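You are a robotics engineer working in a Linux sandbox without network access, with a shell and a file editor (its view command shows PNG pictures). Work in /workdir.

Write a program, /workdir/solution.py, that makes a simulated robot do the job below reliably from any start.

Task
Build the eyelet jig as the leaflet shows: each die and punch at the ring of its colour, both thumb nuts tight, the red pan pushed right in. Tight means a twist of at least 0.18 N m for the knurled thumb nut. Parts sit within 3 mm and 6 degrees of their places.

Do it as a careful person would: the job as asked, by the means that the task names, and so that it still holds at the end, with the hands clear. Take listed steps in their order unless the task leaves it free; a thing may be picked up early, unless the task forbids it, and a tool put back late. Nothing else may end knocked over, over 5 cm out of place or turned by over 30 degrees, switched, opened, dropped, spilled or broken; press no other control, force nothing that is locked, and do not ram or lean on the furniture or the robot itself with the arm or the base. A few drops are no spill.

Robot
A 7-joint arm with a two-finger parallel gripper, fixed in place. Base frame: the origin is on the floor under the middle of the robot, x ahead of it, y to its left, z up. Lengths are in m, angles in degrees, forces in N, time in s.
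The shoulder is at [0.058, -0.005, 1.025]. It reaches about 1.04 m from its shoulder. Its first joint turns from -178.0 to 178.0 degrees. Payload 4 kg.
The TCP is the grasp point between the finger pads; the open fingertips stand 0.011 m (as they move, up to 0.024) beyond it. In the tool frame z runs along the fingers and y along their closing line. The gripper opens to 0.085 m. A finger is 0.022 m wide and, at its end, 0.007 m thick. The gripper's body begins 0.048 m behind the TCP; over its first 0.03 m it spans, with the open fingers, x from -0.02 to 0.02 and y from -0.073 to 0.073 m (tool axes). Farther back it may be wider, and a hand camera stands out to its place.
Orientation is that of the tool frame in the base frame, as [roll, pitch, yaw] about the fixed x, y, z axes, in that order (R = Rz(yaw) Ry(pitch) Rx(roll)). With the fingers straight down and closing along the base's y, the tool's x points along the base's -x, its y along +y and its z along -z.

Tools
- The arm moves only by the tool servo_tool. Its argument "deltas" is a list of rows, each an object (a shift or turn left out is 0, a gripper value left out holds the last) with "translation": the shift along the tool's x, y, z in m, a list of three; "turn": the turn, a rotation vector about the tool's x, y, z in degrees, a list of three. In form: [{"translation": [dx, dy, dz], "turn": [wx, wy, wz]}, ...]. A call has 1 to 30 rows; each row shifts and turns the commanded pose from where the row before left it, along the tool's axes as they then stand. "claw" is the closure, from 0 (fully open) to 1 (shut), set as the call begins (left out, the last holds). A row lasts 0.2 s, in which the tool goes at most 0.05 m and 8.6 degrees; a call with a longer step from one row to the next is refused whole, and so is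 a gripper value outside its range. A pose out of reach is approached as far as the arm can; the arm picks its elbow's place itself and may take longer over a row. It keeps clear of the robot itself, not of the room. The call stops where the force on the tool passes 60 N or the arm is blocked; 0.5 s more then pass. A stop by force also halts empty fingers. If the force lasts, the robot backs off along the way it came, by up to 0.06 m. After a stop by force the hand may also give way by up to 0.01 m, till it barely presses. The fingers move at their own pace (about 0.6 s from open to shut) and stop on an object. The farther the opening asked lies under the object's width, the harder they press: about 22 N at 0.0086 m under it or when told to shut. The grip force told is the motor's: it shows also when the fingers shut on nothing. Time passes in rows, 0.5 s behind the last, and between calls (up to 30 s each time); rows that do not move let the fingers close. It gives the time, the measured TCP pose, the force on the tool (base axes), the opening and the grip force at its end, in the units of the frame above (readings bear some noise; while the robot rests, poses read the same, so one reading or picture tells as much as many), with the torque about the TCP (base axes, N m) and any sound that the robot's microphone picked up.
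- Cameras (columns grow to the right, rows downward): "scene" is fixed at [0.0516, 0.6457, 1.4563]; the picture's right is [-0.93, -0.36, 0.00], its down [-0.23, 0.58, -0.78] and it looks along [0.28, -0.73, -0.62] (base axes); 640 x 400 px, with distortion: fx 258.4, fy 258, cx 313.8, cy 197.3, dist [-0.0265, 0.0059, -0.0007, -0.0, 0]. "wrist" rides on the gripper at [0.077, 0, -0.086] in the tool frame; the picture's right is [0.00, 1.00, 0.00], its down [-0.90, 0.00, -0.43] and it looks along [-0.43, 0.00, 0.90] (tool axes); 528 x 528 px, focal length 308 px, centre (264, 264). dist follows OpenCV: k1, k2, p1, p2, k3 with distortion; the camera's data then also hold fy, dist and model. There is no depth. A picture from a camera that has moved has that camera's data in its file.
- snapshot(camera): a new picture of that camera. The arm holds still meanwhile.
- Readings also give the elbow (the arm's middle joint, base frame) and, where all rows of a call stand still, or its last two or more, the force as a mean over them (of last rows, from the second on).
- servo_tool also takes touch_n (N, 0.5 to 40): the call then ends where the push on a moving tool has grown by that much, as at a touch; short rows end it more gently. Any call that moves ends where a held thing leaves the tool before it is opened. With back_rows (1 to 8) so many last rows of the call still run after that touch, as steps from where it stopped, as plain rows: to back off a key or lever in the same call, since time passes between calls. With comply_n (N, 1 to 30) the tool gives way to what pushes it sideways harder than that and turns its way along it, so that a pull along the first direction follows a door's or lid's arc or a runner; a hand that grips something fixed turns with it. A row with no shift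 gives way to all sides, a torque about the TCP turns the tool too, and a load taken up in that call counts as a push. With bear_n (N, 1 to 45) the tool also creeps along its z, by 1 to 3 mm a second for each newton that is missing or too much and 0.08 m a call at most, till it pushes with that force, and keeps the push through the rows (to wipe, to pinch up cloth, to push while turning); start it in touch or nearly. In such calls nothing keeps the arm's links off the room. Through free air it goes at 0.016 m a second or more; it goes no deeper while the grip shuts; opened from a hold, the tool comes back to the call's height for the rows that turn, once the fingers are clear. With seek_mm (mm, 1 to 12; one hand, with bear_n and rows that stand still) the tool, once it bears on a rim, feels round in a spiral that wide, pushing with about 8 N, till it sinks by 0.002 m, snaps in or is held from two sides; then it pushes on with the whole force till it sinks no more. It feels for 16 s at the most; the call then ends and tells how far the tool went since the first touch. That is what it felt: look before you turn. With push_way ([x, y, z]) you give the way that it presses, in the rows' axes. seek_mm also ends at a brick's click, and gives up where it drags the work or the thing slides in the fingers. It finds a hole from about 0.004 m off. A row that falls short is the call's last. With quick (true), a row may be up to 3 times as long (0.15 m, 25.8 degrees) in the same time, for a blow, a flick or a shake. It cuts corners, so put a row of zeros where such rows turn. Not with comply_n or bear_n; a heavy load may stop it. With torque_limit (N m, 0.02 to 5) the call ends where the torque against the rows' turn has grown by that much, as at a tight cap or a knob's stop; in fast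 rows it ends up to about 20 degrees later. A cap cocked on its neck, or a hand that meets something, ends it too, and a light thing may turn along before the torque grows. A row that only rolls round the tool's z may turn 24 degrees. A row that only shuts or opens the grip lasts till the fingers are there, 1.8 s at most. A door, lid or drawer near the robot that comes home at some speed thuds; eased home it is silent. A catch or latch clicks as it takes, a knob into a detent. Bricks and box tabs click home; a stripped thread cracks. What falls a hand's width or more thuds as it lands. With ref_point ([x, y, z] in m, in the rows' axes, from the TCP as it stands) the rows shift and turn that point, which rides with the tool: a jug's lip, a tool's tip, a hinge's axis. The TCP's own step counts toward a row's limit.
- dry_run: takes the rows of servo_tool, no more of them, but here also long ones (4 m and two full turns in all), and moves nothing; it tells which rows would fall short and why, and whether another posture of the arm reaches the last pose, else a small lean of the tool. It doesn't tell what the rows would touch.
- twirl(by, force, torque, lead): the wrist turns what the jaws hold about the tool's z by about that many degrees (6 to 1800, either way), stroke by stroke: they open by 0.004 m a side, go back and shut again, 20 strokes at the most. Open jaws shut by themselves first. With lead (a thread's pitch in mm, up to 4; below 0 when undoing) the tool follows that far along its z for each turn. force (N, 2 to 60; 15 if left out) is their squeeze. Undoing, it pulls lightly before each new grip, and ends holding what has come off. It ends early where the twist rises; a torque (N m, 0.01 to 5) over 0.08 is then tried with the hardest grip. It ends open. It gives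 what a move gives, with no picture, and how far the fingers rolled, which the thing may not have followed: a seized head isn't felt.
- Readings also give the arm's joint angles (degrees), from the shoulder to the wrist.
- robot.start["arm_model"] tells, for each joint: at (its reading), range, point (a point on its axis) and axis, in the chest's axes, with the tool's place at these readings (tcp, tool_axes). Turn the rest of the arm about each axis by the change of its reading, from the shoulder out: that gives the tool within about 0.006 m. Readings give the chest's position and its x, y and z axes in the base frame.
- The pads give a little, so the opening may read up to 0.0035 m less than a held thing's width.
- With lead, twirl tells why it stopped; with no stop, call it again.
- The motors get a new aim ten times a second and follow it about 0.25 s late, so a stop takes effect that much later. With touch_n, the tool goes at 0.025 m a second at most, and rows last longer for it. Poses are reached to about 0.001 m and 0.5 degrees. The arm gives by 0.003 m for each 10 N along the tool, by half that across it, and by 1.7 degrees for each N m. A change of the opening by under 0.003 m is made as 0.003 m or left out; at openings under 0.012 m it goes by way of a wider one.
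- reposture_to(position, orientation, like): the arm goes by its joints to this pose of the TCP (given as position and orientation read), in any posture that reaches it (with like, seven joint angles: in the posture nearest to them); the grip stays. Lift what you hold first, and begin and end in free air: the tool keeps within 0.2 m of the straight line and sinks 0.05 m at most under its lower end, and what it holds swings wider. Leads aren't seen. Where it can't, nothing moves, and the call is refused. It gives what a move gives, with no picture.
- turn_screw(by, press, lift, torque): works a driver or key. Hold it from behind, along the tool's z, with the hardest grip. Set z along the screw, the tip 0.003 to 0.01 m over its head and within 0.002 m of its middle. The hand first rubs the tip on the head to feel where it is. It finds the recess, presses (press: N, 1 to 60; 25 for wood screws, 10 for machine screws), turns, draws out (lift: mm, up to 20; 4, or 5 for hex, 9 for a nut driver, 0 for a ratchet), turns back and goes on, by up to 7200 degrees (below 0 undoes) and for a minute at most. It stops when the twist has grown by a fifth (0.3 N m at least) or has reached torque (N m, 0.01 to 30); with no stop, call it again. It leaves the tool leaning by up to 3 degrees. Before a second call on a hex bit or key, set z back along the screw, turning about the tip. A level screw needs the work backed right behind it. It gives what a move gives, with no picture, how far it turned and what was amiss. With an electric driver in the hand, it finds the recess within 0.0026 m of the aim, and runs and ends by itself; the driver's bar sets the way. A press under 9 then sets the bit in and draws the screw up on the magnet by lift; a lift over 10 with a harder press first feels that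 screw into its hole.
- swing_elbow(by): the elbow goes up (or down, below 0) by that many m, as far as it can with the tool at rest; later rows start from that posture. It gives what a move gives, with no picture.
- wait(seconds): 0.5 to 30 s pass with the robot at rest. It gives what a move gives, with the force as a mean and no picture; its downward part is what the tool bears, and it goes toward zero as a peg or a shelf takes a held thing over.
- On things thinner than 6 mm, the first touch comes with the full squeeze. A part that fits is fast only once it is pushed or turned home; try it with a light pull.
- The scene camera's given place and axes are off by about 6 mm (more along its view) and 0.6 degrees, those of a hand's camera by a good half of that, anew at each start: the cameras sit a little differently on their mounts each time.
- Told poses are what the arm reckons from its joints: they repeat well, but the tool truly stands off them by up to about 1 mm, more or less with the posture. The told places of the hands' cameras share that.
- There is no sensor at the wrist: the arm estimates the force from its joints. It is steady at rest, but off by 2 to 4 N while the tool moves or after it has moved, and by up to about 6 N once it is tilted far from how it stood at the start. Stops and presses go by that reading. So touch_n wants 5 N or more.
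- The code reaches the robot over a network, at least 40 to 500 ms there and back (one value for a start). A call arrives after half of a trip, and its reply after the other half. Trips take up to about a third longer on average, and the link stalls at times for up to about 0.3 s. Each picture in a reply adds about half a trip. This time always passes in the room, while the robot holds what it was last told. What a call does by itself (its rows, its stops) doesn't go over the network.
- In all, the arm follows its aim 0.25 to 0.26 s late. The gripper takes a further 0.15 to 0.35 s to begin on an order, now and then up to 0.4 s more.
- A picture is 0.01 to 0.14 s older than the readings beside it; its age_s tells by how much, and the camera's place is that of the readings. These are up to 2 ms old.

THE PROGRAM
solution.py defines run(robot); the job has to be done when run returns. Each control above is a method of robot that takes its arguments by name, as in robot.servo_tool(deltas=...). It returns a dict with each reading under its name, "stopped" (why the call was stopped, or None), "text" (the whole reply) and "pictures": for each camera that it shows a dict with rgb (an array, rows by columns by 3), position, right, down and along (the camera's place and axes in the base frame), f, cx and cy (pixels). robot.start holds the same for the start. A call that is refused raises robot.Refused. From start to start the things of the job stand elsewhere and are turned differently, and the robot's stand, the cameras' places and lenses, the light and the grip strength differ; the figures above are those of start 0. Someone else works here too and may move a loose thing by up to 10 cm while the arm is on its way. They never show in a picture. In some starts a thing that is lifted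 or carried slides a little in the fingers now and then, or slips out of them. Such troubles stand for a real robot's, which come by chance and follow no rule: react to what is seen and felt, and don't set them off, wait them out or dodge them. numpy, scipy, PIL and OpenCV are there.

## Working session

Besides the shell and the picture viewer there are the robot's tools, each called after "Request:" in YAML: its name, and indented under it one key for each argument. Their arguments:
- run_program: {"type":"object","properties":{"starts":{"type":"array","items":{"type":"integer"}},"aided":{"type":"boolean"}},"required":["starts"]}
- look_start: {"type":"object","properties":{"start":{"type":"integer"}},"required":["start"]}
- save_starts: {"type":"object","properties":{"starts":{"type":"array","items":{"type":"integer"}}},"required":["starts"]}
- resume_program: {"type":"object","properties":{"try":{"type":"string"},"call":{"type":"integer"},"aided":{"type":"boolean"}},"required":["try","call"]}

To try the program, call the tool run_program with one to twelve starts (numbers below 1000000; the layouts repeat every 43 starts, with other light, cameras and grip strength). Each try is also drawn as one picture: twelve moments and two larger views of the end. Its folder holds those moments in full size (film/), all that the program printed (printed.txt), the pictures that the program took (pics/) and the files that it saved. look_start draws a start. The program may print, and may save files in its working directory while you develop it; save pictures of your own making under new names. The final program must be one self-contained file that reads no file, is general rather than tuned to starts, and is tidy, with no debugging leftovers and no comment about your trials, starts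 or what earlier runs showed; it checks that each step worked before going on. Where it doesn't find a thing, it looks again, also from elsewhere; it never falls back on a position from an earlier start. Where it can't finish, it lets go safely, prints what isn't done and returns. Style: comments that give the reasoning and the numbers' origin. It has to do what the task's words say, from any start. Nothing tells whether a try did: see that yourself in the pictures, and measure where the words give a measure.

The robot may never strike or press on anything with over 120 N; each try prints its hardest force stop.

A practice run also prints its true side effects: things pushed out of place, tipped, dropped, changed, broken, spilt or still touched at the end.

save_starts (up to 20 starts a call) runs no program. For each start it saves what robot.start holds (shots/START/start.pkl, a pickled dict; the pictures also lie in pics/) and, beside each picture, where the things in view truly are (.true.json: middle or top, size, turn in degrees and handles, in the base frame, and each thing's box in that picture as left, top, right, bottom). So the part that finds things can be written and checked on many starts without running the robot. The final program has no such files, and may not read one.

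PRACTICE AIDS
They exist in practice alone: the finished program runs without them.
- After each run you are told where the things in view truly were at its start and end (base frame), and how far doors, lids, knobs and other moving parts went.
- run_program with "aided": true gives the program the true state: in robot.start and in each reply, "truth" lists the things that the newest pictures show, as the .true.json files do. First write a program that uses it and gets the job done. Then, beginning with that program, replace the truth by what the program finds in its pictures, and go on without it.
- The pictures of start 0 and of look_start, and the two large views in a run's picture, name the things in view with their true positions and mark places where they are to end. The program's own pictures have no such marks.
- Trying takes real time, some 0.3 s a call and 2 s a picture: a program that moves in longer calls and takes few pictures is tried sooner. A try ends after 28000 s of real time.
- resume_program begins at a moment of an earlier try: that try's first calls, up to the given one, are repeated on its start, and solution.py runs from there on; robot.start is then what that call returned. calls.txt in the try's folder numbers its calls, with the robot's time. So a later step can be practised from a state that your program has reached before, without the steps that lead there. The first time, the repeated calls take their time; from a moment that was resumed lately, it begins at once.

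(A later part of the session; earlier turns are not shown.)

```bash
cd /workdir; cat src/e_arm.py src/g_bench.py
```

```text
# ---------------------------------------------------------------------------
# The arm
# ---------------------------------------------------------------------------

TOUCH = 6  # N; the force estimate wanders by up to 4 N while the arm moves


class Setback(Exception):
    """A step went otherwise than planned; the bench has to be looked at afresh."""


class Impasse(Setback):
    """Nothing could be done with the bench as it was seen."""


class Arm:
    """Moves in the base frame. `aim_p`, `aim_R` is the commanded pose, `p`, `R` the measured."""

    def __init__(self, robot):
        self.robot = robot
        start, model = robot.start, robot.start["arm_model"]
        points = np.array(model["point"] + [model["tcp"]]) @ np.array(start["chest axes"])
        self.shoulder = points[1] + start["chest position"]
        self.upper, self.fore = norm(points[3] - points[1]), norm(points[5] - points[3])
        self.hand = norm(points[7] - points[5])
        self.limits = np.array(model["range"], float)
        self.mount = np.zeros(6)
        self.mishaps = []  # the poses at which something went wrong
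        self.read(start)
        self.aim_p, self.aim_R = self.p, self.R

    def read(self, reply):
        self.reply = reply
        self.p = np.array(reply["position"], float)
        self.R = Rotation.from_euler("xyz", reply["orientation"], degrees=True).as_matrix()
        self.width = reply["grip_width"]
        return reply

    def azimuth(self, p):
        return bearing(p - self.shoulder)

    def joints(self, p, R):
        """Joint angles with the elbow straight up, or None; the small link offsets are left out."""
        wrist = p - R[:, 2] * self.hand - self.shoulder
        span, a, b = norm(wrist), self.upper, self.fore
        if not abs(a - b) < span < a + b:
            return None
        q1 = bearing(wrist)
        q2 = math.degrees(math.acos(wrist[2] / span)
                          - math.acos((a * a + span * span - b * b) / (2 * a * span)))
        q4 = 180 - math.degrees(math.acos((a * a + b * b - span * span) / (2 * a * b)))
        m = (rot(2, q1) @ rot(1, q2 + q4)).T @ R @ rot(2, 180)
        q5, q7 = -bearing(m[:, 2]), -math.degrees(math.atan2(m[2, 1], -m[2, 0]))
        return np.array([q1, q2, 0.0, q4, q5, math.degrees(math.acos(np.clip(m[2, 2], -1, 1))), q7])

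    def strain(self, p, R):
        """0 for an easy pose, growing toward the joints' ends; inf where it can't be used.

        A straight elbow (joint 4) and a straight wrist (joint 6) are singular, and joint 7 needs
        room for the elbow's wandering.
        """
        q = self.joints(p, R)
        if q is None:
            return np.inf
        room = np.array([q[3] - 13, self.limits[3, 1] - 4 - q[3], 130 - abs(q[4]), q[5] - 10,
                         self.limits[5, 1] - 5 - q[5], self.limits[6, 1] - 12 - abs(q[6])])
        return np.inf if room.min() < 0 else float((np.maximum(1 - room / 20, 0) ** 2).sum())

    def shyness(self, p, R):
        """A cost for poses like those that went wrong, so that another way is tried."""
        return 4 * sum(norm(p - there) < 0.09 and norm(R - turn) < 0.5 for there, turn in self.mishaps)

    def follow(self, poses, **options):
        """Servos through the poses, a row each. Returns why it stopped, or None."""
        for first in range(0, len(poses), 30):
            rows, p, R = [], self.aim_p, self.aim_R
            for next_p, next_R in poses[first:first + 30]:
                rows.append({"translation": (R.T @ (next_p - p)).tolist(),
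                             "turn": np.degrees(turn_of(R.T @ next_R)).tolist()})
                p, R = next_p, next_R
            reply = self.read(self.robot.servo_tool(deltas=rows, **options))
            stop = reply["stopped"] or ("out of reach" if "out of reach" in reply["text"] else None)
            self.aim_p, self.aim_R = (self.p, self.R) if stop else (p, R)
            if stop:
                return stop.split(";")[0]
        return None

    def line(self, p, R=None, step=0.03, **options):
        """A straight move of at most `step` a row. Returns why it stopped, or None."""
        R = self.aim_R if R is None else R
        shift, turn = p - self.aim_p, turn_of(R @ self.aim_R.T)
        count = max(1, math.ceil(norm(shift) / step), math.ceil(math.degrees(norm(turn)) / 6))
        return self.follow([(self.aim_p + shift * i / count, turned(turn * i / count) @ self.aim_R)
                            for i in range(1, count + 1)], **options)

    def feel(self, p, step, force=TOUCH):
        """A slow straight move that ends at a touch; returns why it stopped, or None. The force
        estimate jumps when a joint turns back, so a touch counts once a second go gets no further."""
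        stop = self.line(p, step=step, touch_n=force)
        while stop and "as was asked" in stop:
            before, stop = self.p, self.line(p, step=step, touch_n=force)
            if norm(self.p - before) < 2 * MM:
                break
        return stop

    def trim(self):
        """Takes out what the joints' friction leaves between the aim and the measured pose."""
        for _ in range(3):
            shift, turn = self.aim_p - self.p, turn_of(self.R.T @ self.aim_R)
            if norm(shift[:2]) < 0.4 * MM and abs(shift[2]) < 0.7 * MM and norm(turn) < 0.006:
                return
            if norm(shift) > 10 * MM or norm(turn) > 0.08:
                raise Setback("the arm does not reach its aim")
            self.read(self.robot.servo_tool(deltas=[{
                "translation": (self.R.T @ shift * 0.8).tolist(),
                "turn": (np.degrees(turn) * 0.8).tolist()}]))

    def can_follow(self, poses):
        """Whether the joints stay in their ranges, make no jump, and keep the wrist bent."""
        angles = [self.joints(*pose) for pose in poses]
        if any(q is None for q in angles):
            return False
        inside = (angles > self.limits[:, 0]) & (angles < self.limits[:, 1])
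        bends = np.array(angles)[:, 5]
        return (inside.all() and np.abs(np.diff(angles, axis=0)).max() < 40
                and bends.min() > min(bends[0] - 5, bends[-1] - 5, 15))

    def astray(self):
        """Whether the wrist has flipped to the mirror image of the posture that plans are made for."""
        q = self.joints(self.p, self.R)
        return q is not None and np.abs(q - self.reply["joint angles"])[4:].max() > 100

    def repose(self, p, R, like=None):
        """Goes by the joints to the pose, with the elbow up unless a posture is given."""
        self.read(self.robot.reposture_to(
            position=p.tolist(), like=like or self.joints(p, R).tolist(),
            orientation=Rotation.from_matrix(R).as_euler("xyz", degrees=True).tolist()))
        self.aim_p, self.aim_R = p, R

    def raise_elbow(self):
        """The elbow wanders sideways in long turns; the plans are made for it straight up."""
        for _ in range(2):
            sideways = level(self.azimuth(self.p - self.R[:, 2] * self.hand) + 90)
            if abs((self.reply["elbow"] - self.shoulder) @ sideways) > 0.07:
                self.read(self.robot.swing_elbow(by=0.3))

    def seek(self, way):
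        """Feels for a hole. The robot's aim is left unknown, so it is set on the hand again."""
        self.read(self.robot.servo_tool(deltas=[{}] * 3, bear_n=8, seek_mm=3,
                                        push_way=(way @ self.R).tolist()))
        self.repose(self.p, self.R, list(self.reply["joint angles"]))

    def twirl(self, by, torque, lead):
        """Turns what the fingers stand round. Returns how far, and whether it took this twist."""
        reply = self.read(self.robot.twirl(by=by, torque=torque, lead=lead))
        self.aim_p, self.aim_R = self.p, self.R
        if reply["stopped"] and "twist" not in reply["stopped"]:
            raise Setback(reply["stopped"])
        return reply["fingers rolled"], bool(reply["stopped"])

    def grip(self, width):
        claw = float(np.clip(1 - width / OPEN, 0, 1))
        self.read(self.robot.servo_tool(deltas=[{}], claw=claw))
        return self.width

    def look(self):
        picture = self.robot.snapshot(camera="wrist")["pictures"]["wrist"]
        return View(picture, self.p, self.R, self.width, self.mount)

    def gaze(self, target, swing, distance, lean=0.0, shift=(0.0, 0.0)):
        """A pose `distance` from the target that has it in view. The camera is `swing` degrees
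        round from the far side; the hand leans toward the robot at least by `lean`."""
        azimuth = self.azimuth(target)
        for lean in np.arange(lean, 56, 5):
            R = rot(2, azimuth) @ rot(1, -lean) @ tool_frame(swing)
            p = target + R @ (shift[0], shift[1], -distance)
            if self.strain(p, R) < 0.6:
                return p, R
        return None


# ---------------------------------------------------------------------------
# Keeping track of the bench
# ---------------------------------------------------------------------------

THREAD = 7.3 * MM  # how far above the bridge a nut's thread first meets the stud's


class Seat:
    """A part's place on the base (mm); the part first meets the jig `entry` short of it.

    `short` is how far the part in the seat is from its place, and None while the seat is empty.
    """

    def __init__(self, kind, colour, place, entry):
        self.kind, self.colour = kind, colour
        self.place, self.entry = np.array(place) * MM, entry * MM
        self.way = np.array([0.0, -1.0, 0.0]) if kind == "pan" else UP
        self.short, self.done = None, False

    def part(self, base, short=0.0):
        return Thing(self.kind, base.world(self.place + self.way * short), base.R, self.colour)

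    def takes(self, part):
        return (part.kind, part.colour) == (self.kind, self.colour)

    def goals(self, base):
        if self.kind == "pan":
            return [pan_goal(base)]
        part = self.part(base)
        return [Goal(part.at(part.p, rot(2, turn) @ part.R), from_above(self.entry + 7 * MM))
                for turn in range(0, 360, 180 if self.kind == "bridge" else 15)]

    def measure(self, base, views, others, shorts=None):
        """The likeliest of these values of `short` by the pictures, or None if no part shows.
        A part has about 0.7 mm of play in its seat."""
        shorts = np.arange(-2 * MM, self.entry + 20 * MM, MM) if shorts is None else shorts
        play = lattice(*[spread(0.7 * MM, 0.7 * MM)] * 2, [0]) @ base.R.T
        play = play[np.abs(play @ base.R @ self.way) < 1e-6]
        scores = [agreement(self.part(base, short), views, others, play).max() for short in shorts]
        short = shorts[np.argmax(scores)]
        # A nut's knurl and its like colour hide its edges against the bridge.
        score = max(scores) + 0.15 * (self.kind == "nut")
        there = recognised(score, self.part(base, short), views, others)
        if not there or short > self.entry - 1.5 * MM:
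            return None
        return THREAD if self.kind == "nut" else max(short, 0.0)


def leaflet_steps(brass_side):
    """The seats in the leaflet's order. The dies' shanks are 11 mm long, the spacers 30 mm."""
    rings = (("brass", brass_side * RING_X), ("black", -brass_side * RING_X))
    studs, bridge = (-STUD_X, STUD_X), BASE_TOP + 30
    return ([Seat("pan", "red", PAN_HOME, 63)]
            + [Seat("die", colour, (x, 0, BASE_TOP - 11), 11) for colour, x in rings]
            + [Seat("spacer", "steel", (x, 0, BASE_TOP), STUD_TOP - BASE_TOP) for x in studs]
            + [Seat("bridge", "steel", (0, 0, bridge), STUD_TOP - bridge)]
            + [Seat("nut", "steel", (x, 0, bridge + 16), STUD_TOP - bridge - 16) for x in studs]
            + [Seat("punch", colour, (x, 0, BASE_TOP + 10), 36) for colour, x in rings])


class Bench:
    """What is known of the bench, and the looking that keeps it up to date."""

    def __init__(self, arm):
        self.arm = arm
        self.base, self.ground, self.back = None, None, 0.0
        self.loose, self.walls, self.seats = [], [], leaflet_steps(-1)
        self.held = None  # the part in the fingers, in the tool's frame
        self.daring = 0.0  # how much of the safe gaps is given up after an impasse

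    @property
    def in_hand(self):
        """A list with the held part, or an empty one."""
        return [carried(self.held, self.arm.p, self.arm.R)] if self.held else []

    def seated(self, but=None, base=None):
        return [seat.part(base or self.base, seat.short) for seat in self.seats
                if seat.short is not None and seat is not but]

    def things(self, but=None):
        """All that stands on the bench, but for one thing or the part in one seat."""
        return [thing for thing in [self.base] + self.loose + self.seated(but) if thing is not but]

    def stage(self):
        """The unfinished seats of the leaflet's current step."""
        todo = [seat for seat in self.seats if not seat.done]
        return [seat for seat in todo if seat.kind == todo[0].kind]

    def missing(self):
        wanted = [(seat.kind, seat.colour) for seat in self.seats if seat.short is None]
        for part in self.loose:
            if (part.kind, part.colour) in wanted:
                wanted.remove((part.kind, part.colour))
        return wanted

    def room(self, things):
        return Room(things, self.walls + [self.ground] * bool(self.ground), self.base.p[2], self.daring)

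    def travel(self, route):
        """Follows a route. A wandering elbow could take a nearly straight wrist past straight, so
        the elbow is then put right more often."""
        arm = self.arm
        rows = 30 if all(arm.joints(*pose)[5] > 27 for pose in route) else 10
        for first in range(0, len(route), rows):
            stop = arm.follow(route[first:first + rows])
            if stop:
                raise Setback(stop)
            arm.raise_elbow()

    def rise(self, azimuth):
        """Goes up to shoulder height, which is above the leaflets, and there by the joints to a
        pose that looks down on the bench."""
        arm = self.arm
        height = arm.shoulder[2] + 0.055
        arm.line(np.r_[arm.aim_p[:2], max(arm.aim_p[2], height)])
        R = rot(2, azimuth) @ rot(1, -8) @ tool_frame(self.side() * 90)
        arm.repose(np.r_[(arm.shoulder + level(azimuth) * 0.5)[:2], height], R)

    def go(self, p, R):
        route = plan_route(self.arm, self.room(self.things()), (p, R), self.arm.width, self.held,
                           self.ground and self.ground.from_edges)
        if route is None:
            raise Setback("there is no clear way")
        self.travel(route)

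    def look_at(self, target, swing, distance, lean=0, shift=(0, 0)):
        """A list with a view of the target, or an empty one if the hand can't get there."""
        arm, room = self.arm, self.room(self.things())
        for more in (0, 10, 20):
            pose = arm.gaze(target, swing, distance, lean + more, shift)
            if pose and room.gaps(hand(*pose, OPEN)).min() > AMPLE:
                route = plan_route(arm, room, pose, arm.width)
                if route is not None:
                    self.travel(route)
                    return [arm.look()]
        return []

    def look_about(self, target, distance):
        """Views of the target from four sides."""
        if self.arm.astray():
            self.rise(self.arm.azimuth(target))
        side = self.side()
        self.arm.grip(OPEN)
        return [view for swing, lean in ((125, 0), (45, 20), (-45, 0), (-125, 20))
                for view in self.look_at(target, side * swing, distance, lean)]

    def side(self):
        """+1 or -1: the way in which the camera is now swung round from the far side."""
        return math.copysign(1, wrap(bearing(self.arm.R[:, 0]) - self.arm.azimuth(self.arm.p)))

    def find_base(self):
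        """Looks ahead, left and right. Views 30 degrees apart overlap by the base's length; each
        new search starts elsewhere."""
        arm = self.arm
        arm.grip(OPEN)
        for azimuth in np.array([12, 42, 72, 102, 57, 27, -3, -33, -63]) + 11 * (len(arm.mishaps) % 3):
            self.rise(azimuth)
            view = arm.look()
            self.base = spot_base(view)
            if self.base:
                self.walls, self.back = find_leaflets([view], self.base, arm.azimuth(self.base.p))
                return
        raise Impasse("the base is not to be seen")

    def fit_mount(self, views, freedom):
        """Fits the base and the camera's mount together. The mount's likely error is the robot's."""
        likely, found = np.diag([4 * MM] * 3 + [0.006] * 3), []
        for view in views:
            score, base = fit(self.base, [view], (), 9 * MM, spread(2, 1), freedom_of(z=5))
            found += matches(base, [view], (), 1.5) if score > 0.5 else []
        if len(found) < 4:
            raise Setback("the base is not where it seemed")
        self.base = settle_on(self.base, found, freedom, 1.0, likely)
        views = [match[0] for match in found]
        for reach in (3.0, 2.0, 1.5):
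            found = matches(self.base, views, (), reach)
            self.base = settle_on(self.base, found, freedom, reach / 3, likely)
        if min(agreement(self.base, [view])[0] for view in views) < 0.5:
            raise Setback("the base was moved")

    def feel_height(self):
        """Pictures can't tell a high bench from a low camera, so the shut fingers feel the base."""
        arm, top = self.arm, self.base.world(UP * BASE_TOP * MM)
        outward = level(arm.azimuth(top))
        across = self.base.R[:, 1] * math.copysign(1, self.base.R[:, 1] @ outward)
        p = top - across * 0.024 + UP * fingertip(0)
        poses = [(p, tool_frame(bearing(across) + turn, 0)) for turn in (90, -90, 0)]
        p, R = min(poses, key=lambda pose: arm.strain(*pose) + 0.1 * norm(pose[1] - arm.R))
        self.go(p + UP * 0.07, R)
        arm.grip(0)
        touched = arm.line(p + UP * 0.025) or arm.line(p - UP * 0.02, step=2 * MM, touch_n=TOUCH)
        error = arm.p[2] - p[2]
        arm.line(p + UP * 0.07)
        arm.grip(OPEN)
        if not touched or abs(error) > 0.019:
            raise Setback("the base's top is not where it seemed")
        self.base = self.base.at(self.base.p + UP * error)

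    def scan(self, lines):
        """Views along the bench; a line is how far behind the base it runs, and the hand's lean."""
        views, R = [], rot(2, self.back)
        for behind, lean in lines:
            side = -self.side() if views else self.side()
            along = math.copysign(1, (self.arm.p - self.base.p) @ R[:, 1])
            # The parts lie within 0.3 m of the base, and the camera looks 0.1 m to one side.
            for aside in np.linspace(0.28, -0.28, 5) * along:
                views += self.look_at(self.base.p + R @ (behind, aside, 0), side * 90, 0.23, lean)
        return views

    def calibrate(self):
        """Finds the base, the bench's height and the camera's mount."""
        self.loose, self.ground = [], None
        self.arm.mount[:] = 0
        self.find_base()
        top, side, views = self.base.world(UP * BASE_TOP * MM), self.side(), []
        # Views from four sides, with the base in different corners, tell the mount's six errors.
        for swing, shift in zip((135, 45, -45, -135), [(-0.03, 0.05), (0, -0.04)] * 2):
            views += self.look_at(top, side * swing, 0.14, shift=shift)
        self.fit_mount(views, freedom_of(z=8))
        self.feel_height()
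        views += self.scan([(0.03, 0), (-0.09, 15)])
        self.fit_mount(showing(self.base, views, 12), freedom_of())
        chart = Chart(showing(self.base, views), top, 0.05, yaw=self.base.yaw)
        brass = chart.share(BRASS)
        self.seats = leaflet_steps(np.sign(brass.sum(1) @ np.sign(chart.steps)) or -1)
        return views

    def locate_base(self, views):
        """Finds the base again, with all that is built on it: where it was, or else further off."""
        def near(base, reach):
            for reach in (reach, 2 * MM):
                score, base = fit(base, showing(base, views), self.loose + self.seated(base=base),
                                  reach, spread(6, 2))
            return score, base

        fits = [near(self.base, 8 * MM)]
        if fits[0][0] < 0.62:
            yaws = round(self.base.yaw) + spread(60, 10)
            seeds = Chart(views, self.base.p, 0.25).candidates("base", "blue", 0, yaws, 3)
            fits += [near(self.base, 35 * MM)] + [near(seed, 15 * MM) for _, seed in seeds]
        # A part that has fallen on the base can hide a third of its edges.
        score, base = max(fits, key=lambda found: found[0])
        if score < 0.4:
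            raise Setback("the base is not where it was")
        self.base = base

    def take_stock(self, views, centre, reach):
        """Forgets the loose things within reach of a point, and finds what is there now."""
        if len(showing(self.base, views)) > 1:
            self.locate_base(views)
            for seat in self.stage():
                # A nut that was felt on its stud can't have left it.
                if seat.kind != "nut" or seat.short is None:
                    seat.short = seat.measure(self.base, showing(self.base, views), self.things(seat))
        self.loose = [part for part in self.loose if norm((part.middle - centre)[:2]) > reach
                      or len(showing(part, views)) < 3]
        wanted = self.missing() + [("block", "wood")] * all(part.kind != "block" for part in self.loose)
        self.loose += find_parts(views, centre, reach + 0.09, wanted, self.things() + self.walls[1:],
                                 self.ground)

    def survey(self, views=None):
        """Looks over the whole bench; again, and from elsewhere, while a part is missing."""
        views = views or self.scan([(0.03, 0), (-0.09, 15)])
        for lines in ([], [(0.1, 25), (-0.16, 0)]):
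            views += self.scan(lines)
            self.walls, self.back = find_leaflets(views, self.base, self.back)
            self.take_stock(views, self.base.p, 0.34)
            if not self.missing():
                break
        self.ground = Ground(views, self.base.p, self.back, self.things() + self.walls[1:])

    def look_round(self, spot):
        """Brings one spot up to date, and the whole bench if a part is missing then."""
        spot = np.r_[spot[:2], self.base.p[2]]
        self.take_stock(self.look_about(spot, 0.2), spot, 0.08)
        if self.missing():
            self.survey()

    def check_base(self, view):
        """Sees that the base is where it was, unless the hand hides it."""
        others = self.things(self.base) + self.in_hand
        if len(view.outline(self.base, others)[0]) > 40:
            score, base = fit(self.base, [view], others, 2 * MM, ROUND, freedom_of(1.5, 1.5, yaw=0.5))
            if score < 0.4:
                raise Setback("the base is not where it was")
            self.base = base

    def confirm(self):
        """A last look at the finished jig. The pan and the punches are not clamped, so their
        seats are opened again if they are 3 mm out or more."""
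        views = self.look_about(self.base.world(UP * BASE_TOP * MM), 0.2)
        self.locate_base(views)
        for seat in self.seats:
            if seat.kind in ("pan", "punch"):
                seat.short = seat.measure(self.base, views, self.things(seat))
                seat.done = seat.short is not None and seat.short < 2.5 * MM
        return not self.stage()
```

```bash
cd /workdir; cat src/h_job.py
```

```text
# ---------------------------------------------------------------------------
# The job
# ---------------------------------------------------------------------------

PITCH = 1.25  # mm; the studs are M8
TIGHT = 0.2  # N m; the task's 0.18 and a tenth more
TIGHTEST = 0.35  # N m; more than the pads can put on the knurl


class Job(Bench):
    """The handling of the parts."""

    def __init__(self, arm):
        super().__init__(arm)
        self.spot = None  # where the hand is at work
        self.width = None  # the opening on the held part
        self.origin = None  # where the held part was taken

    def move(self, p, R=None, **options):
        stop = self.arm.line(p, R, **options)
        if stop:
            raise Setback(stop)

    def ease(self, p, step, force=TOUCH):
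        """A move close by things, which ends at a touch."""
        stop = self.arm.feel(p, step, force)
        if stop:
            raise Setback(stop)

    def lost(self):
        """Whether the fingers have shut further than the held part lets them."""
        return self.arm.width < self.width - 4 * MM

    def hover(self, grasp):
        """Goes to where the fingers start toward a part, and has a last look."""
        self.spot = grasp.p
        self.go(grasp.p - grasp.R[:, 2] * HOVER, grasp.R)
        self.arm.grip(grasp.width + PLAY)
        return self.arm.look()

    def take(self, part, grasp):
        """Comes along the tool's axis and grips the part."""
        arm = self.arm
        p, R = grasp.pose_for(part)
        self.move(p - R[:, 2] * HOVER * 0.7, R)
        arm.trim()
        self.ease(p, 4 * MM, TOUCH + 2)
        arm.trim()
        self.width = arm.grip(0)
        # The pads give by up to 3.5 mm.
        if not -4 * MM < self.width - grasp.width < 2.5 * MM:
            arm.grip(grasp.width + PLAY)
            raise Setback(f"the fingers missed the {part}")
        # The fingers have drawn the part to their middle.
        held = part.at((part.p - arm.p) @ arm.R, grasp.held.R)
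        self.held = held.at(np.r_[held.p[0], grasp.held.p[1], held.p[2]])

    def seize(self, part, grasp):
        """Grips a loose part. It is looked at before and after, as it may be moved at any time."""
        arm, view, others = self.arm, self.hover(grasp), self.things(part)
        upright = part.kind not in LARGE and abs(part.R[2, 2]) > 0.99
        score, found = fit(carried(grasp.held, grasp.p, grasp.R), [view], others, 4 * MM,
                           ROUND if upright else spread(4, 2), freedom_of(3, 3, yaw=0 if upright else 3))
        if not recognised(score, found, [view], others):
            raise Setback(f"the {part} is not where it was")
        self.take(found, grasp)
        score, found = fit(self.in_hand[0], [arm.look()], others, 2 * MM, ROUND,
                           freedom_of(0.7, 0.7, yaw=0))
        if score < 0.3 * sharpness(found):
            self.let_go()
            raise Setback(f"the {part} has moved")
        self.held = found.at((found.p - arm.p) @ arm.R, self.held.R)

    def rim_round(self, part):
        """The top of the pan or block in which a part stands, else the bench's height."""
        return max([stand.skin[:, 2].max() for stand in self.loose if stand.kind in FLOORS
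                    and stand is not part and stands_on(part, stand)], default=self.base.p[2])

    def plan(self, part, goals):
        """A transfer that keeps the fingers above the rim round the part, or else any."""
        for floor in dict.fromkeys([self.rim_round(part), self.base.p[2]]):
            plan = plan_transfer(part, goals, self.arm, self.room(self.things(part)), floor)
            if plan:
                return plan
        return None

    def pick(self, part, grasp):
        self.seize(part, grasp)
        self.loose.remove(part)
        if self.room(self.things()).roofs(part):
            self.ease(self.arm.aim_p - self.arm.aim_R[:, 2] * HOVER, 5 * MM)
        self.origin = Goal(self.in_hand[0], from_above(LIFT))
        sunk = self.rim_round(part) - part.skin[:, 2].min()
        self.move(self.arm.aim_p + UP * max(sunk + 6 * MM, HEADROOM), step=6 * MM)

    def check_hold(self, view):
        """Sees how the part sits in the fingers now. False if it can't be made out."""
        arm = self.arm
        if self.lost():
            raise Setback(f"the {self.held} slipped out")
        score, part = fit_held(self.in_hand[0], view, self.things(), self.width)
        seen = score > 0.4 * min(sharpness(part), sharpness(self.origin.part))
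        if seen:
            self.held = part.at((part.p - arm.p) @ arm.R, arm.R.T @ part.R)
        return seen

    def let_go(self):
        """Opens the fingers and draws them up far enough for a look."""
        arm = self.arm
        arm.grip(min(self.width + PLAY, OPEN))
        self.held = None
        self.move(arm.aim_p + UP * 0.04, step=0.01)
        if arm.strain(arm.aim_p + UP * 0.015, arm.aim_R) < np.inf:
            self.move(arm.aim_p + UP * 0.015)

    def vantages(self, p, R):
        """Shifts up from this pose for a look at the held part past the studs, the best first.

        They leave room for a slide in the pads. Close over its seat, a black part can't be told
        from the dark hole behind it.
        """
        least = 0.03 if self.held.kind == "punch" or self.held.colour == "black" else 0.012

        def drawback(rise):
            part, eye = carried(self.held, p + UP * rise, R), p + UP * rise + R @ CAMERA
            hidden = self.base.shape.hides(self.base.local(part.skin), self.base.local(eye), 2 * MM)
            return hidden.mean() > 0.2, rise < least and self.held.kind != "pan", rise

        rises = [rise for rise in (0.012, 0.03, 0.06) if self.arm.strain(p + UP * rise, R) < np.inf]
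        return [UP * rise for rise in sorted([0] + rises, key=drawback)]

    def line_up(self, goal, on_base):
        """Brings the held part to the start of the goal's way. The part and the base are seen in
        one picture, so that the camera's remaining error cancels."""
        arm, was = self.arm, self.base
        self.spot = goal.part.middle
        p, R = pose_for(self.held, goal.part)
        vantages = self.vantages(p + goal.way[-1], R)
        self.go(p + goal.way[-1] + vantages[0], R)
        for _ in range(3):
            view = arm.look()
            while not self.check_hold(view):
                if len(vantages) == 1:
                    raise Setback(f"the {self.held} has shifted in the fingers")
                vantages.pop(0)
                self.move(p + goal.way[-1] + vantages[0], step=8 * MM)
                view = arm.look()
            part = goal.part
            if on_base:
                self.check_base(view)
                part = part.at(self.base.world(was.local(part.p)), self.base.R @ was.R.T @ part.R)
            p, R = pose_for(self.held, part)
            above = p + goal.way[-1] + vantages[0]
            shift, turn = norm(above - arm.p), norm(turn_of(R @ arm.R.T))
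            if turn > 0.05:
                grasp = Grasp(carried(self.held, p, R), p, R, self.width, 0)
                if placing_cost(grasp, goal, arm, self.room(self.things())) == np.inf:
                    raise Setback(f"the {self.held} has turned in the fingers")
            self.move(above, R, step=5 * MM)
            if shift < 2.5 * MM and turn < 0.03:
                break
            arm.trim()
        if vantages[0].any():
            self.ease(p + goal.way[-1], 5 * MM)
        arm.trim()
        return p

    def put_down(self, goal):
        arm, drop = self.arm, goal.part.skin[:, 2].min() - self.base.p[2]
        p = self.line_up(goal, on_base=False)
        arm.feel(p - UP * 3 * MM * (drop < MM), 2 * MM)
        part = self.in_hand[0]
        if arm.p[2] > p[2] + 5 * MM:
            self.move(p + goal.way[-1])
            raise Setback(f"something is under the {part}")
        self.let_go()
        part = part.at(np.r_[part.p[:2], goal.part.p[2] - drop], goal.part.R)
        score, found = fit(part, [arm.look()], self.things(),
                           freedom=freedom_of(yaw=3 * (part.kind in LARGE)))
        self.loose.append(found)
        if max(goal.part.tilt, self.origin.part.tilt) > 2 or score < 0.55:
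            self.look_round(found.middle)

    def spots_for(self, part, tilts, keep_free=(), drop=0.0):
        taken = [thing.skin for thing in self.things(part)] + [self.base.world(FOOTPRINT)]
        if self.seats[0].short is None:
            taken.append(self.base.world(LANE))
        return resting_goals(part, tilts, drop, self.ground, np.vstack([*taken, *keep_free]), self.arm)

    def riders(self, part):
        return [other for other in self.loose
                if part.kind in FLOORS and other is not part and stands_on(other, part)]

    def put_aside(self, part, keep_free=()):
        """Moves a part to free bench, upright if the hand can turn it so far. False if it can't."""
        if self.riders(part):
            return self.put_aside(self.riders(part)[0], keep_free)
        # A part on its head takes two turns; a die falls on to its side from 125 degrees and less.
        ways = [(105, 1.5), (105, 4)] if part.tilt > 135 else [(0, 0)]
        ways += [(min((tilt for tilt, _ in RESTS[part.kind]), key=lambda tilt: abs(tilt - part.tilt)), 0)]
        for tilt, drop in dict.fromkeys(ways):
            # A part that stays the same way up has to go somewhere else.
            there = [part.skin] * (abs(tilt - part.tilt) < 20)
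            goals = self.spots_for(part, [tilt], [*keep_free, *there], drop * MM)
            plan = self.plan(part, goals)
            if plan:
                self.pick(part, plan[0])
                self.put_down(plan[1])
                return True
        return False

    def clear_round(self, thing, keep_free):
        """Moves the nearest loose part that can be moved away from a thing."""
        near = [(thing.distance(part.skin).min(), part) for part in self.loose
                if part is not thing and part.kind != "block"]
        keep_free = keep_free + [thing.middle + lattice(*[spread(0.06, 0.01)] * 2, [0])]
        return any(gap < 0.07 and self.put_aside(part, keep_free)
                   for gap, part in sorted(near, key=lambda pair: pair[0]))

    def draw_out(self, part):
        """Pinches a part in a nook across any line that is open, which turns it, and draws it
        toward the open. False if there is no such line."""
        arm, others = self.arm, self.things(part)
        plan = plan_drawing(part, arm, self.room(others), part.skin[:, 2].min())
        if plan:
            grasp, way = plan
            self.hover(grasp)
            self.ease(grasp.p, 4 * MM, TOUCH + 2)
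            self.width = arm.grip(0)
            stop = arm.feel(grasp.p + way, 4 * MM, 2 * TOUCH)
            self.let_go()
            if stop:
                raise Setback(stop)
            self.look_round(part.middle + way)
        return bool(plan)

    def slide(self, site, grasp):
        """The base is too heavy to lift at arm's length; it is eased by 2 mm and slid."""
        arm = self.arm
        self.seize(self.base, grasp)
        poses = [pose_for(self.held, stop) for stop in sliding(self.in_hand[0], site)]
        # Friction keeps the arm about 5 mm behind its aim, so it goes on by as much and comes back.
        stop = (arm.follow([(p + UP * 2 * MM, R) for p, R in poses])
                or arm.line(2 * arm.aim_p - np.r_[arm.p[:2], arm.aim_p[2]]) or arm.line(poses[-1][0]))
        now = self.in_hand[0]
        self.base = now.at(np.r_[now.p[:2], self.base.p[2]], rot(2, now.yaw))
        self.spot = self.base.p
        self.let_go()
        if stop:
            raise Setback(stop)
        self.look_round(self.base.p)

    def hemmed_in(self, part, site):
        """Whether the base at this site would leave the upright hand no way to a long part."""
        room = self.room([site])
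        return part.kind in LARGE and all(
            room.crowding([hand(grasp.p, grasp.R, grasp.width + PLAY)]) == np.inf
            for grasp in grasps(part, self.arm, self.base.p[2], [0])[:4])

    def make_way(self, shunned=()):
        """Takes one step toward a base within reach, a free lane for the pan, and room round the
        `shunned` parts, if there is need."""
        fixed = [part for part in self.loose if part.kind == "block" or part in shunned]
        parts = [part for part in self.loose if part not in fixed]
        aboard = self.room(self.seated())
        plan = plan_site(self.base, self.seats[0].short is None, fixed, shunned, parts, self.ground,
                         self.arm, self.room(fixed), aboard)
        if plan is None:
            raise Impasse("there is no room to build in")
        site, swept, lane = plan
        blockers = [part for part in parts if in_the_way(part, swept)
                    or (part.kind != "pan" and in_the_way(part, lane))
                    or (len(swept) and self.hemmed_in(part, site))]
        if not blockers and not len(swept):
            return False
        if any(self.put_aside(part, [swept, lane]) for part in blockers):
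            return True
        grasp = not blockers and plan_slide(self.base, site, self.arm, self.room(self.loose), aboard)
        if grasp:
            self.slide(site, grasp)
        elif not (any(self.clear_round(thing, [swept, lane]) for thing in blockers or [self.base])
                  or not shunned and self.draw_back_from(blockers)):
            raise Impasse("the way for the base can't be cleared")
        return True

    def draw_back_from(self, parts):
        """Takes a step toward sliding the base off from one of the parts that lies close by it."""
        near = [part for part in parts if self.base.distance(part.skin).min() < 0.06
                and part.skin[:, 2].min() < self.base.p[2] + 3 * MM]
        return bool(near) and self.make_way(near[:1])

    def offset(self, seat):
        """How far the held part is short of its place and aside of it, by the arm's reckoning."""
        off = (self.in_hand[0].p - seat.part(self.base).p) @ self.base.R
        return off @ seat.way, norm(np.cross(off, seat.way))

    def drive(self, seat):
        """Pushes the held part in till it bears, feeling for the hole where it meets a rim.
        True if it bears where it should, give or take a slide that the pictures misjudged."""
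        arm, way, before = self.arm, self.base.R @ seat.way, np.inf
        # A nut stops on the thread's start; the stud's tip is 4.7 mm higher.
        near = {"nut": THREAD + 2.7 * MM, "pan": 2 * MM}.get(seat.kind, 3.5 * MM)
        while True:
            # A leaning hand gives way before the force is up, and then just falls behind its aim.
            arm.line(arm.aim_p - way * (self.offset(seat)[0] + 5 * MM), step=2.5 * MM, touch_n=TOUCH)
            short, aside = self.offset(seat)
            if self.lost():
                raise Setback(f"the {self.held} slipped out")
            # A punch is too long for feeling round: its tip would stick and twist it in the pads.
            if seat.kind == "punch" or not near < short < before - 1.5 * MM:
                break
            arm.seek(-way)
            # The arm gives by 2.5 mm under the push.
            self.move(arm.aim_p + way * 3 * MM)
            before = short
        behind = (arm.p - arm.aim_p) @ way
        if behind > MM:
            self.move(arm.aim_p + way * behind)
        # What is this far in drops home by itself when it is let go.
        enough = near if seat.kind in ("nut", "pan") else 7 * MM
        return -7 * MM < short < enough and aside < 3.5 * MM

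    def inspect(self, seat, short):
        """Lets go, and sees that the part stays where the arm felt it. A nut is only felt."""
        self.let_go()
        view, seat.short = self.arm.look(), short
        self.check_base(view)
        others = self.things(seat)
        in_sight = len(view.outline(seat.part(self.base), others)[0]) > 25
        if seat.kind != "nut" and in_sight and seat.measure(self.base, [view], others, [0]) is None:
            raise Setback(f"the {seat.kind} is not in its seat")

    def fit_in(self, part, grasp, goal, seat):
        self.pick(part, grasp)
        # A picture tells least about the way toward the camera, so later tries feel along that.
        for nudge in (0, 0, 1.3, -1.3):
            p = self.line_up(goal, on_base=True)
            if nudge:
                self.move(self.arm.aim_p + level(bearing(self.arm.R[:, 0])) * nudge * MM)
                self.arm.trim()
            if seat.kind == "pan":
                self.ease(p + goal.way[-2], 8 * MM)
                self.arm.trim()
            if self.drive(seat):
                self.inspect(seat, THREAD if seat.kind == "nut" else 0.0)
                seat.done = seat.kind != "nut"
                return
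            for shift in goal.way[-2:]:
                self.move(p + shift, step=8 * MM)
        raise Setback(f"the {part} does not go in")

    def fasten(self, seat):
        """Grips a part that is in its seat but not home, and turns or pushes it home."""
        arm, part, room = self.arm, seat.part(self.base, seat.short), self.room(self.things(seat))
        costs = [(grasp.cost + taking_cost(grasp, arm, room, 0) + norm(grasp.R - arm.R) / 4, grasp)
                 for grasp in grasps(part, arm, part.p[2], [0])]
        cost, grasp = min(costs, key=lambda pair: pair[0], default=(np.inf, None))
        if cost == np.inf:
            raise Impasse(f"the {part} is out of reach")
        self.check_base(self.hover(grasp))
        short, seat.short = seat.short, None
        self.take(part.at(seat.part(self.base, short).p, grasp.R @ grasp.held.R), grasp)
        seat.short = short
        try:
            home = self.screw_down(seat) if seat.kind == "nut" else self.drive(seat)
        except Setback:
            home = False
        if not home:
            self.let_go()
            raise Setback(f"the {part} does not go home")
        self.inspect(seat, 0.0)
        seat.done = True

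    def screw_down(self, seat):
        """Runs the nut down, counting its turns. True if it took the twist, on the bridge."""
        arm = self.arm
        for _ in range(6):
            # The hand follows the thread down to the reckoned end, and no further.
            turns = seat.short / MM / PITCH
            by, lead = (min(turns * 360 + 120, 1080), PITCH) if turns > 0.25 else (360, 0)
            rolled, tight = arm.twirl(by, TIGHT, lead)
            seat.short = max(seat.short - rolled / 360 * PITCH * MM, 0.0)
            # The hand drifts by a millimetre or two in each call.
            self.move(seat.part(self.base, seat.short).p + UP * self.held.p[2],
                      tool_frame(bearing(arm.R[:, 0])))
            arm.trim()
            if tight and seat.short < 2 * MM:
                arm.twirl(45, TIGHTEST, 0)
                return True
        return False

    def step(self):
        """Takes the next step of the leaflet, or one that makes it possible."""
        stage = self.stage()
        if self.arm.astray():
            self.rise(self.arm.azimuth(self.arm.p))
        for seat in stage:
            if seat.short is not None:
                return self.fasten(seat)
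        if self.make_way():
            return
        parts = [part for part in self.loose if any(seat.takes(part) for seat in stage)]
        if not parts:
            raise Impasse(f"no {stage[0].kind} is to be seen")
        # A far part needs a leaning hand, which has more room before its fellow is in.
        parts.sort(key=lambda part: -norm(part.p - self.arm.shoulder))
        for part, seat in itertools.product(parts, stage):
            if seat.takes(part) and not self.riders(part) and not askew(part):
                plan = self.plan(part, seat.goals(self.base))
                if plan:
                    return self.fit_in(part, *plan, seat)
        if not (any(self.put_aside(part) or self.clear_round(part, []) for part in parts)
                or any(self.draw_out(part) for part in parts) or self.draw_back_from(parts)):
            self.spot = parts[0].middle
            raise Impasse(f"the {parts[0]} can't be gripped")

    def back_off(self):
        """Sees whether the hand still holds its part, and draws it up or back, whichever is freer."""
        arm, room = self.arm, self.room(self.things())
        if self.held:
            arm.grip(0)
            if self.lost():
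                self.held, self.spot = None, arm.p

        def freedom(way):
            return min(room.gaps(hand(arm.p + way * far, arm.R, arm.width)).min()
                       for far in (0.01, 0.02, 0.03, 0.04))

        if arm.aim_p[2] - self.base.p[2] < 0.15:
            way = max((UP, -arm.aim_R[:, 2]), key=freedom)
            arm.line(arm.aim_p + way * 0.04, step=4 * MM, touch_n=TOUCH + 2)

    def set_down(self):
        """Sets the held part on free bench any way up, by touch, as its hold may be in doubt."""
        arm, part = self.arm, self.in_hand[0]
        grasp, room = Grasp(part, arm.p, arm.R, self.width, 0), self.room(self.things())
        # The fingertips may stand out below the part; it is then let go just above the bench.
        goals = (goal for tilts, drop in (([0], 0), ([0], 3), ([90, -90], 1), ([180], 1), ([0, 90, -90], 6))
                 for goal in self.spots_for(part, tilts, drop=drop * MM)
                 if placing_cost(grasp, goal, arm, room) < np.inf)
        goal = next(goals, self.origin)
        p, R = pose_for(self.held, goal.part)
        self.spot = goal.part.middle
        self.go(p + UP * 0.02, R)
        arm.feel(p - UP * 2 * MM, 2 * MM)
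        self.loose += self.in_hand
        self.let_go()

    def recover(self):
        self.back_off()
        spots = [self.spot]
        if self.held:
            self.set_down()
            spots += [self.spot] * int(norm((self.spot - spots[0])[:2]) > 0.06)
        for spot in reversed(spots):
            self.look_round(spot)


def run(robot):
    job = Job(Arm(robot))
    trouble, setbacks, impasses = False, 0, 0
    # Ten seats take some twenty rounds with all the clearing and turning that may be needed.
    for _ in range(120):
        try:
            if job.ground is None:
                job.survey(job.calibrate())
                job.spot = job.base.p
            elif trouble:
                job.recover()
            elif job.stage():
                todo = job.stage()
                job.step()
                if todo != job.stage():
                    setbacks = impasses = 0
            elif job.confirm():
                print("The jig is built.")
                return
            trouble = False
        except (Setback, robot.Refused) as why:
            print(f"Setback: {why}")
            trouble, setbacks, impasses = True, setbacks + 1, impasses + isinstance(why, Impasse)
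            job.arm.mishaps.append((job.arm.p, job.arm.R))
            if setbacks > 15 or impasses > 3:
                break
        job.daring = min(impasses, 2) * 2 * MM
    try:
        if job.held:
            job.back_off()
        if job.held:
            job.set_down()
    except (Setback, robot.Refused) as why:
        print(f"Setback: {why}")
    job.arm.line(job.arm.aim_p + UP * 0.08)
    print("Not done:", ", ".join(f"{seat.colour} {seat.kind}" for seat in job.seats if not seat.done))
```

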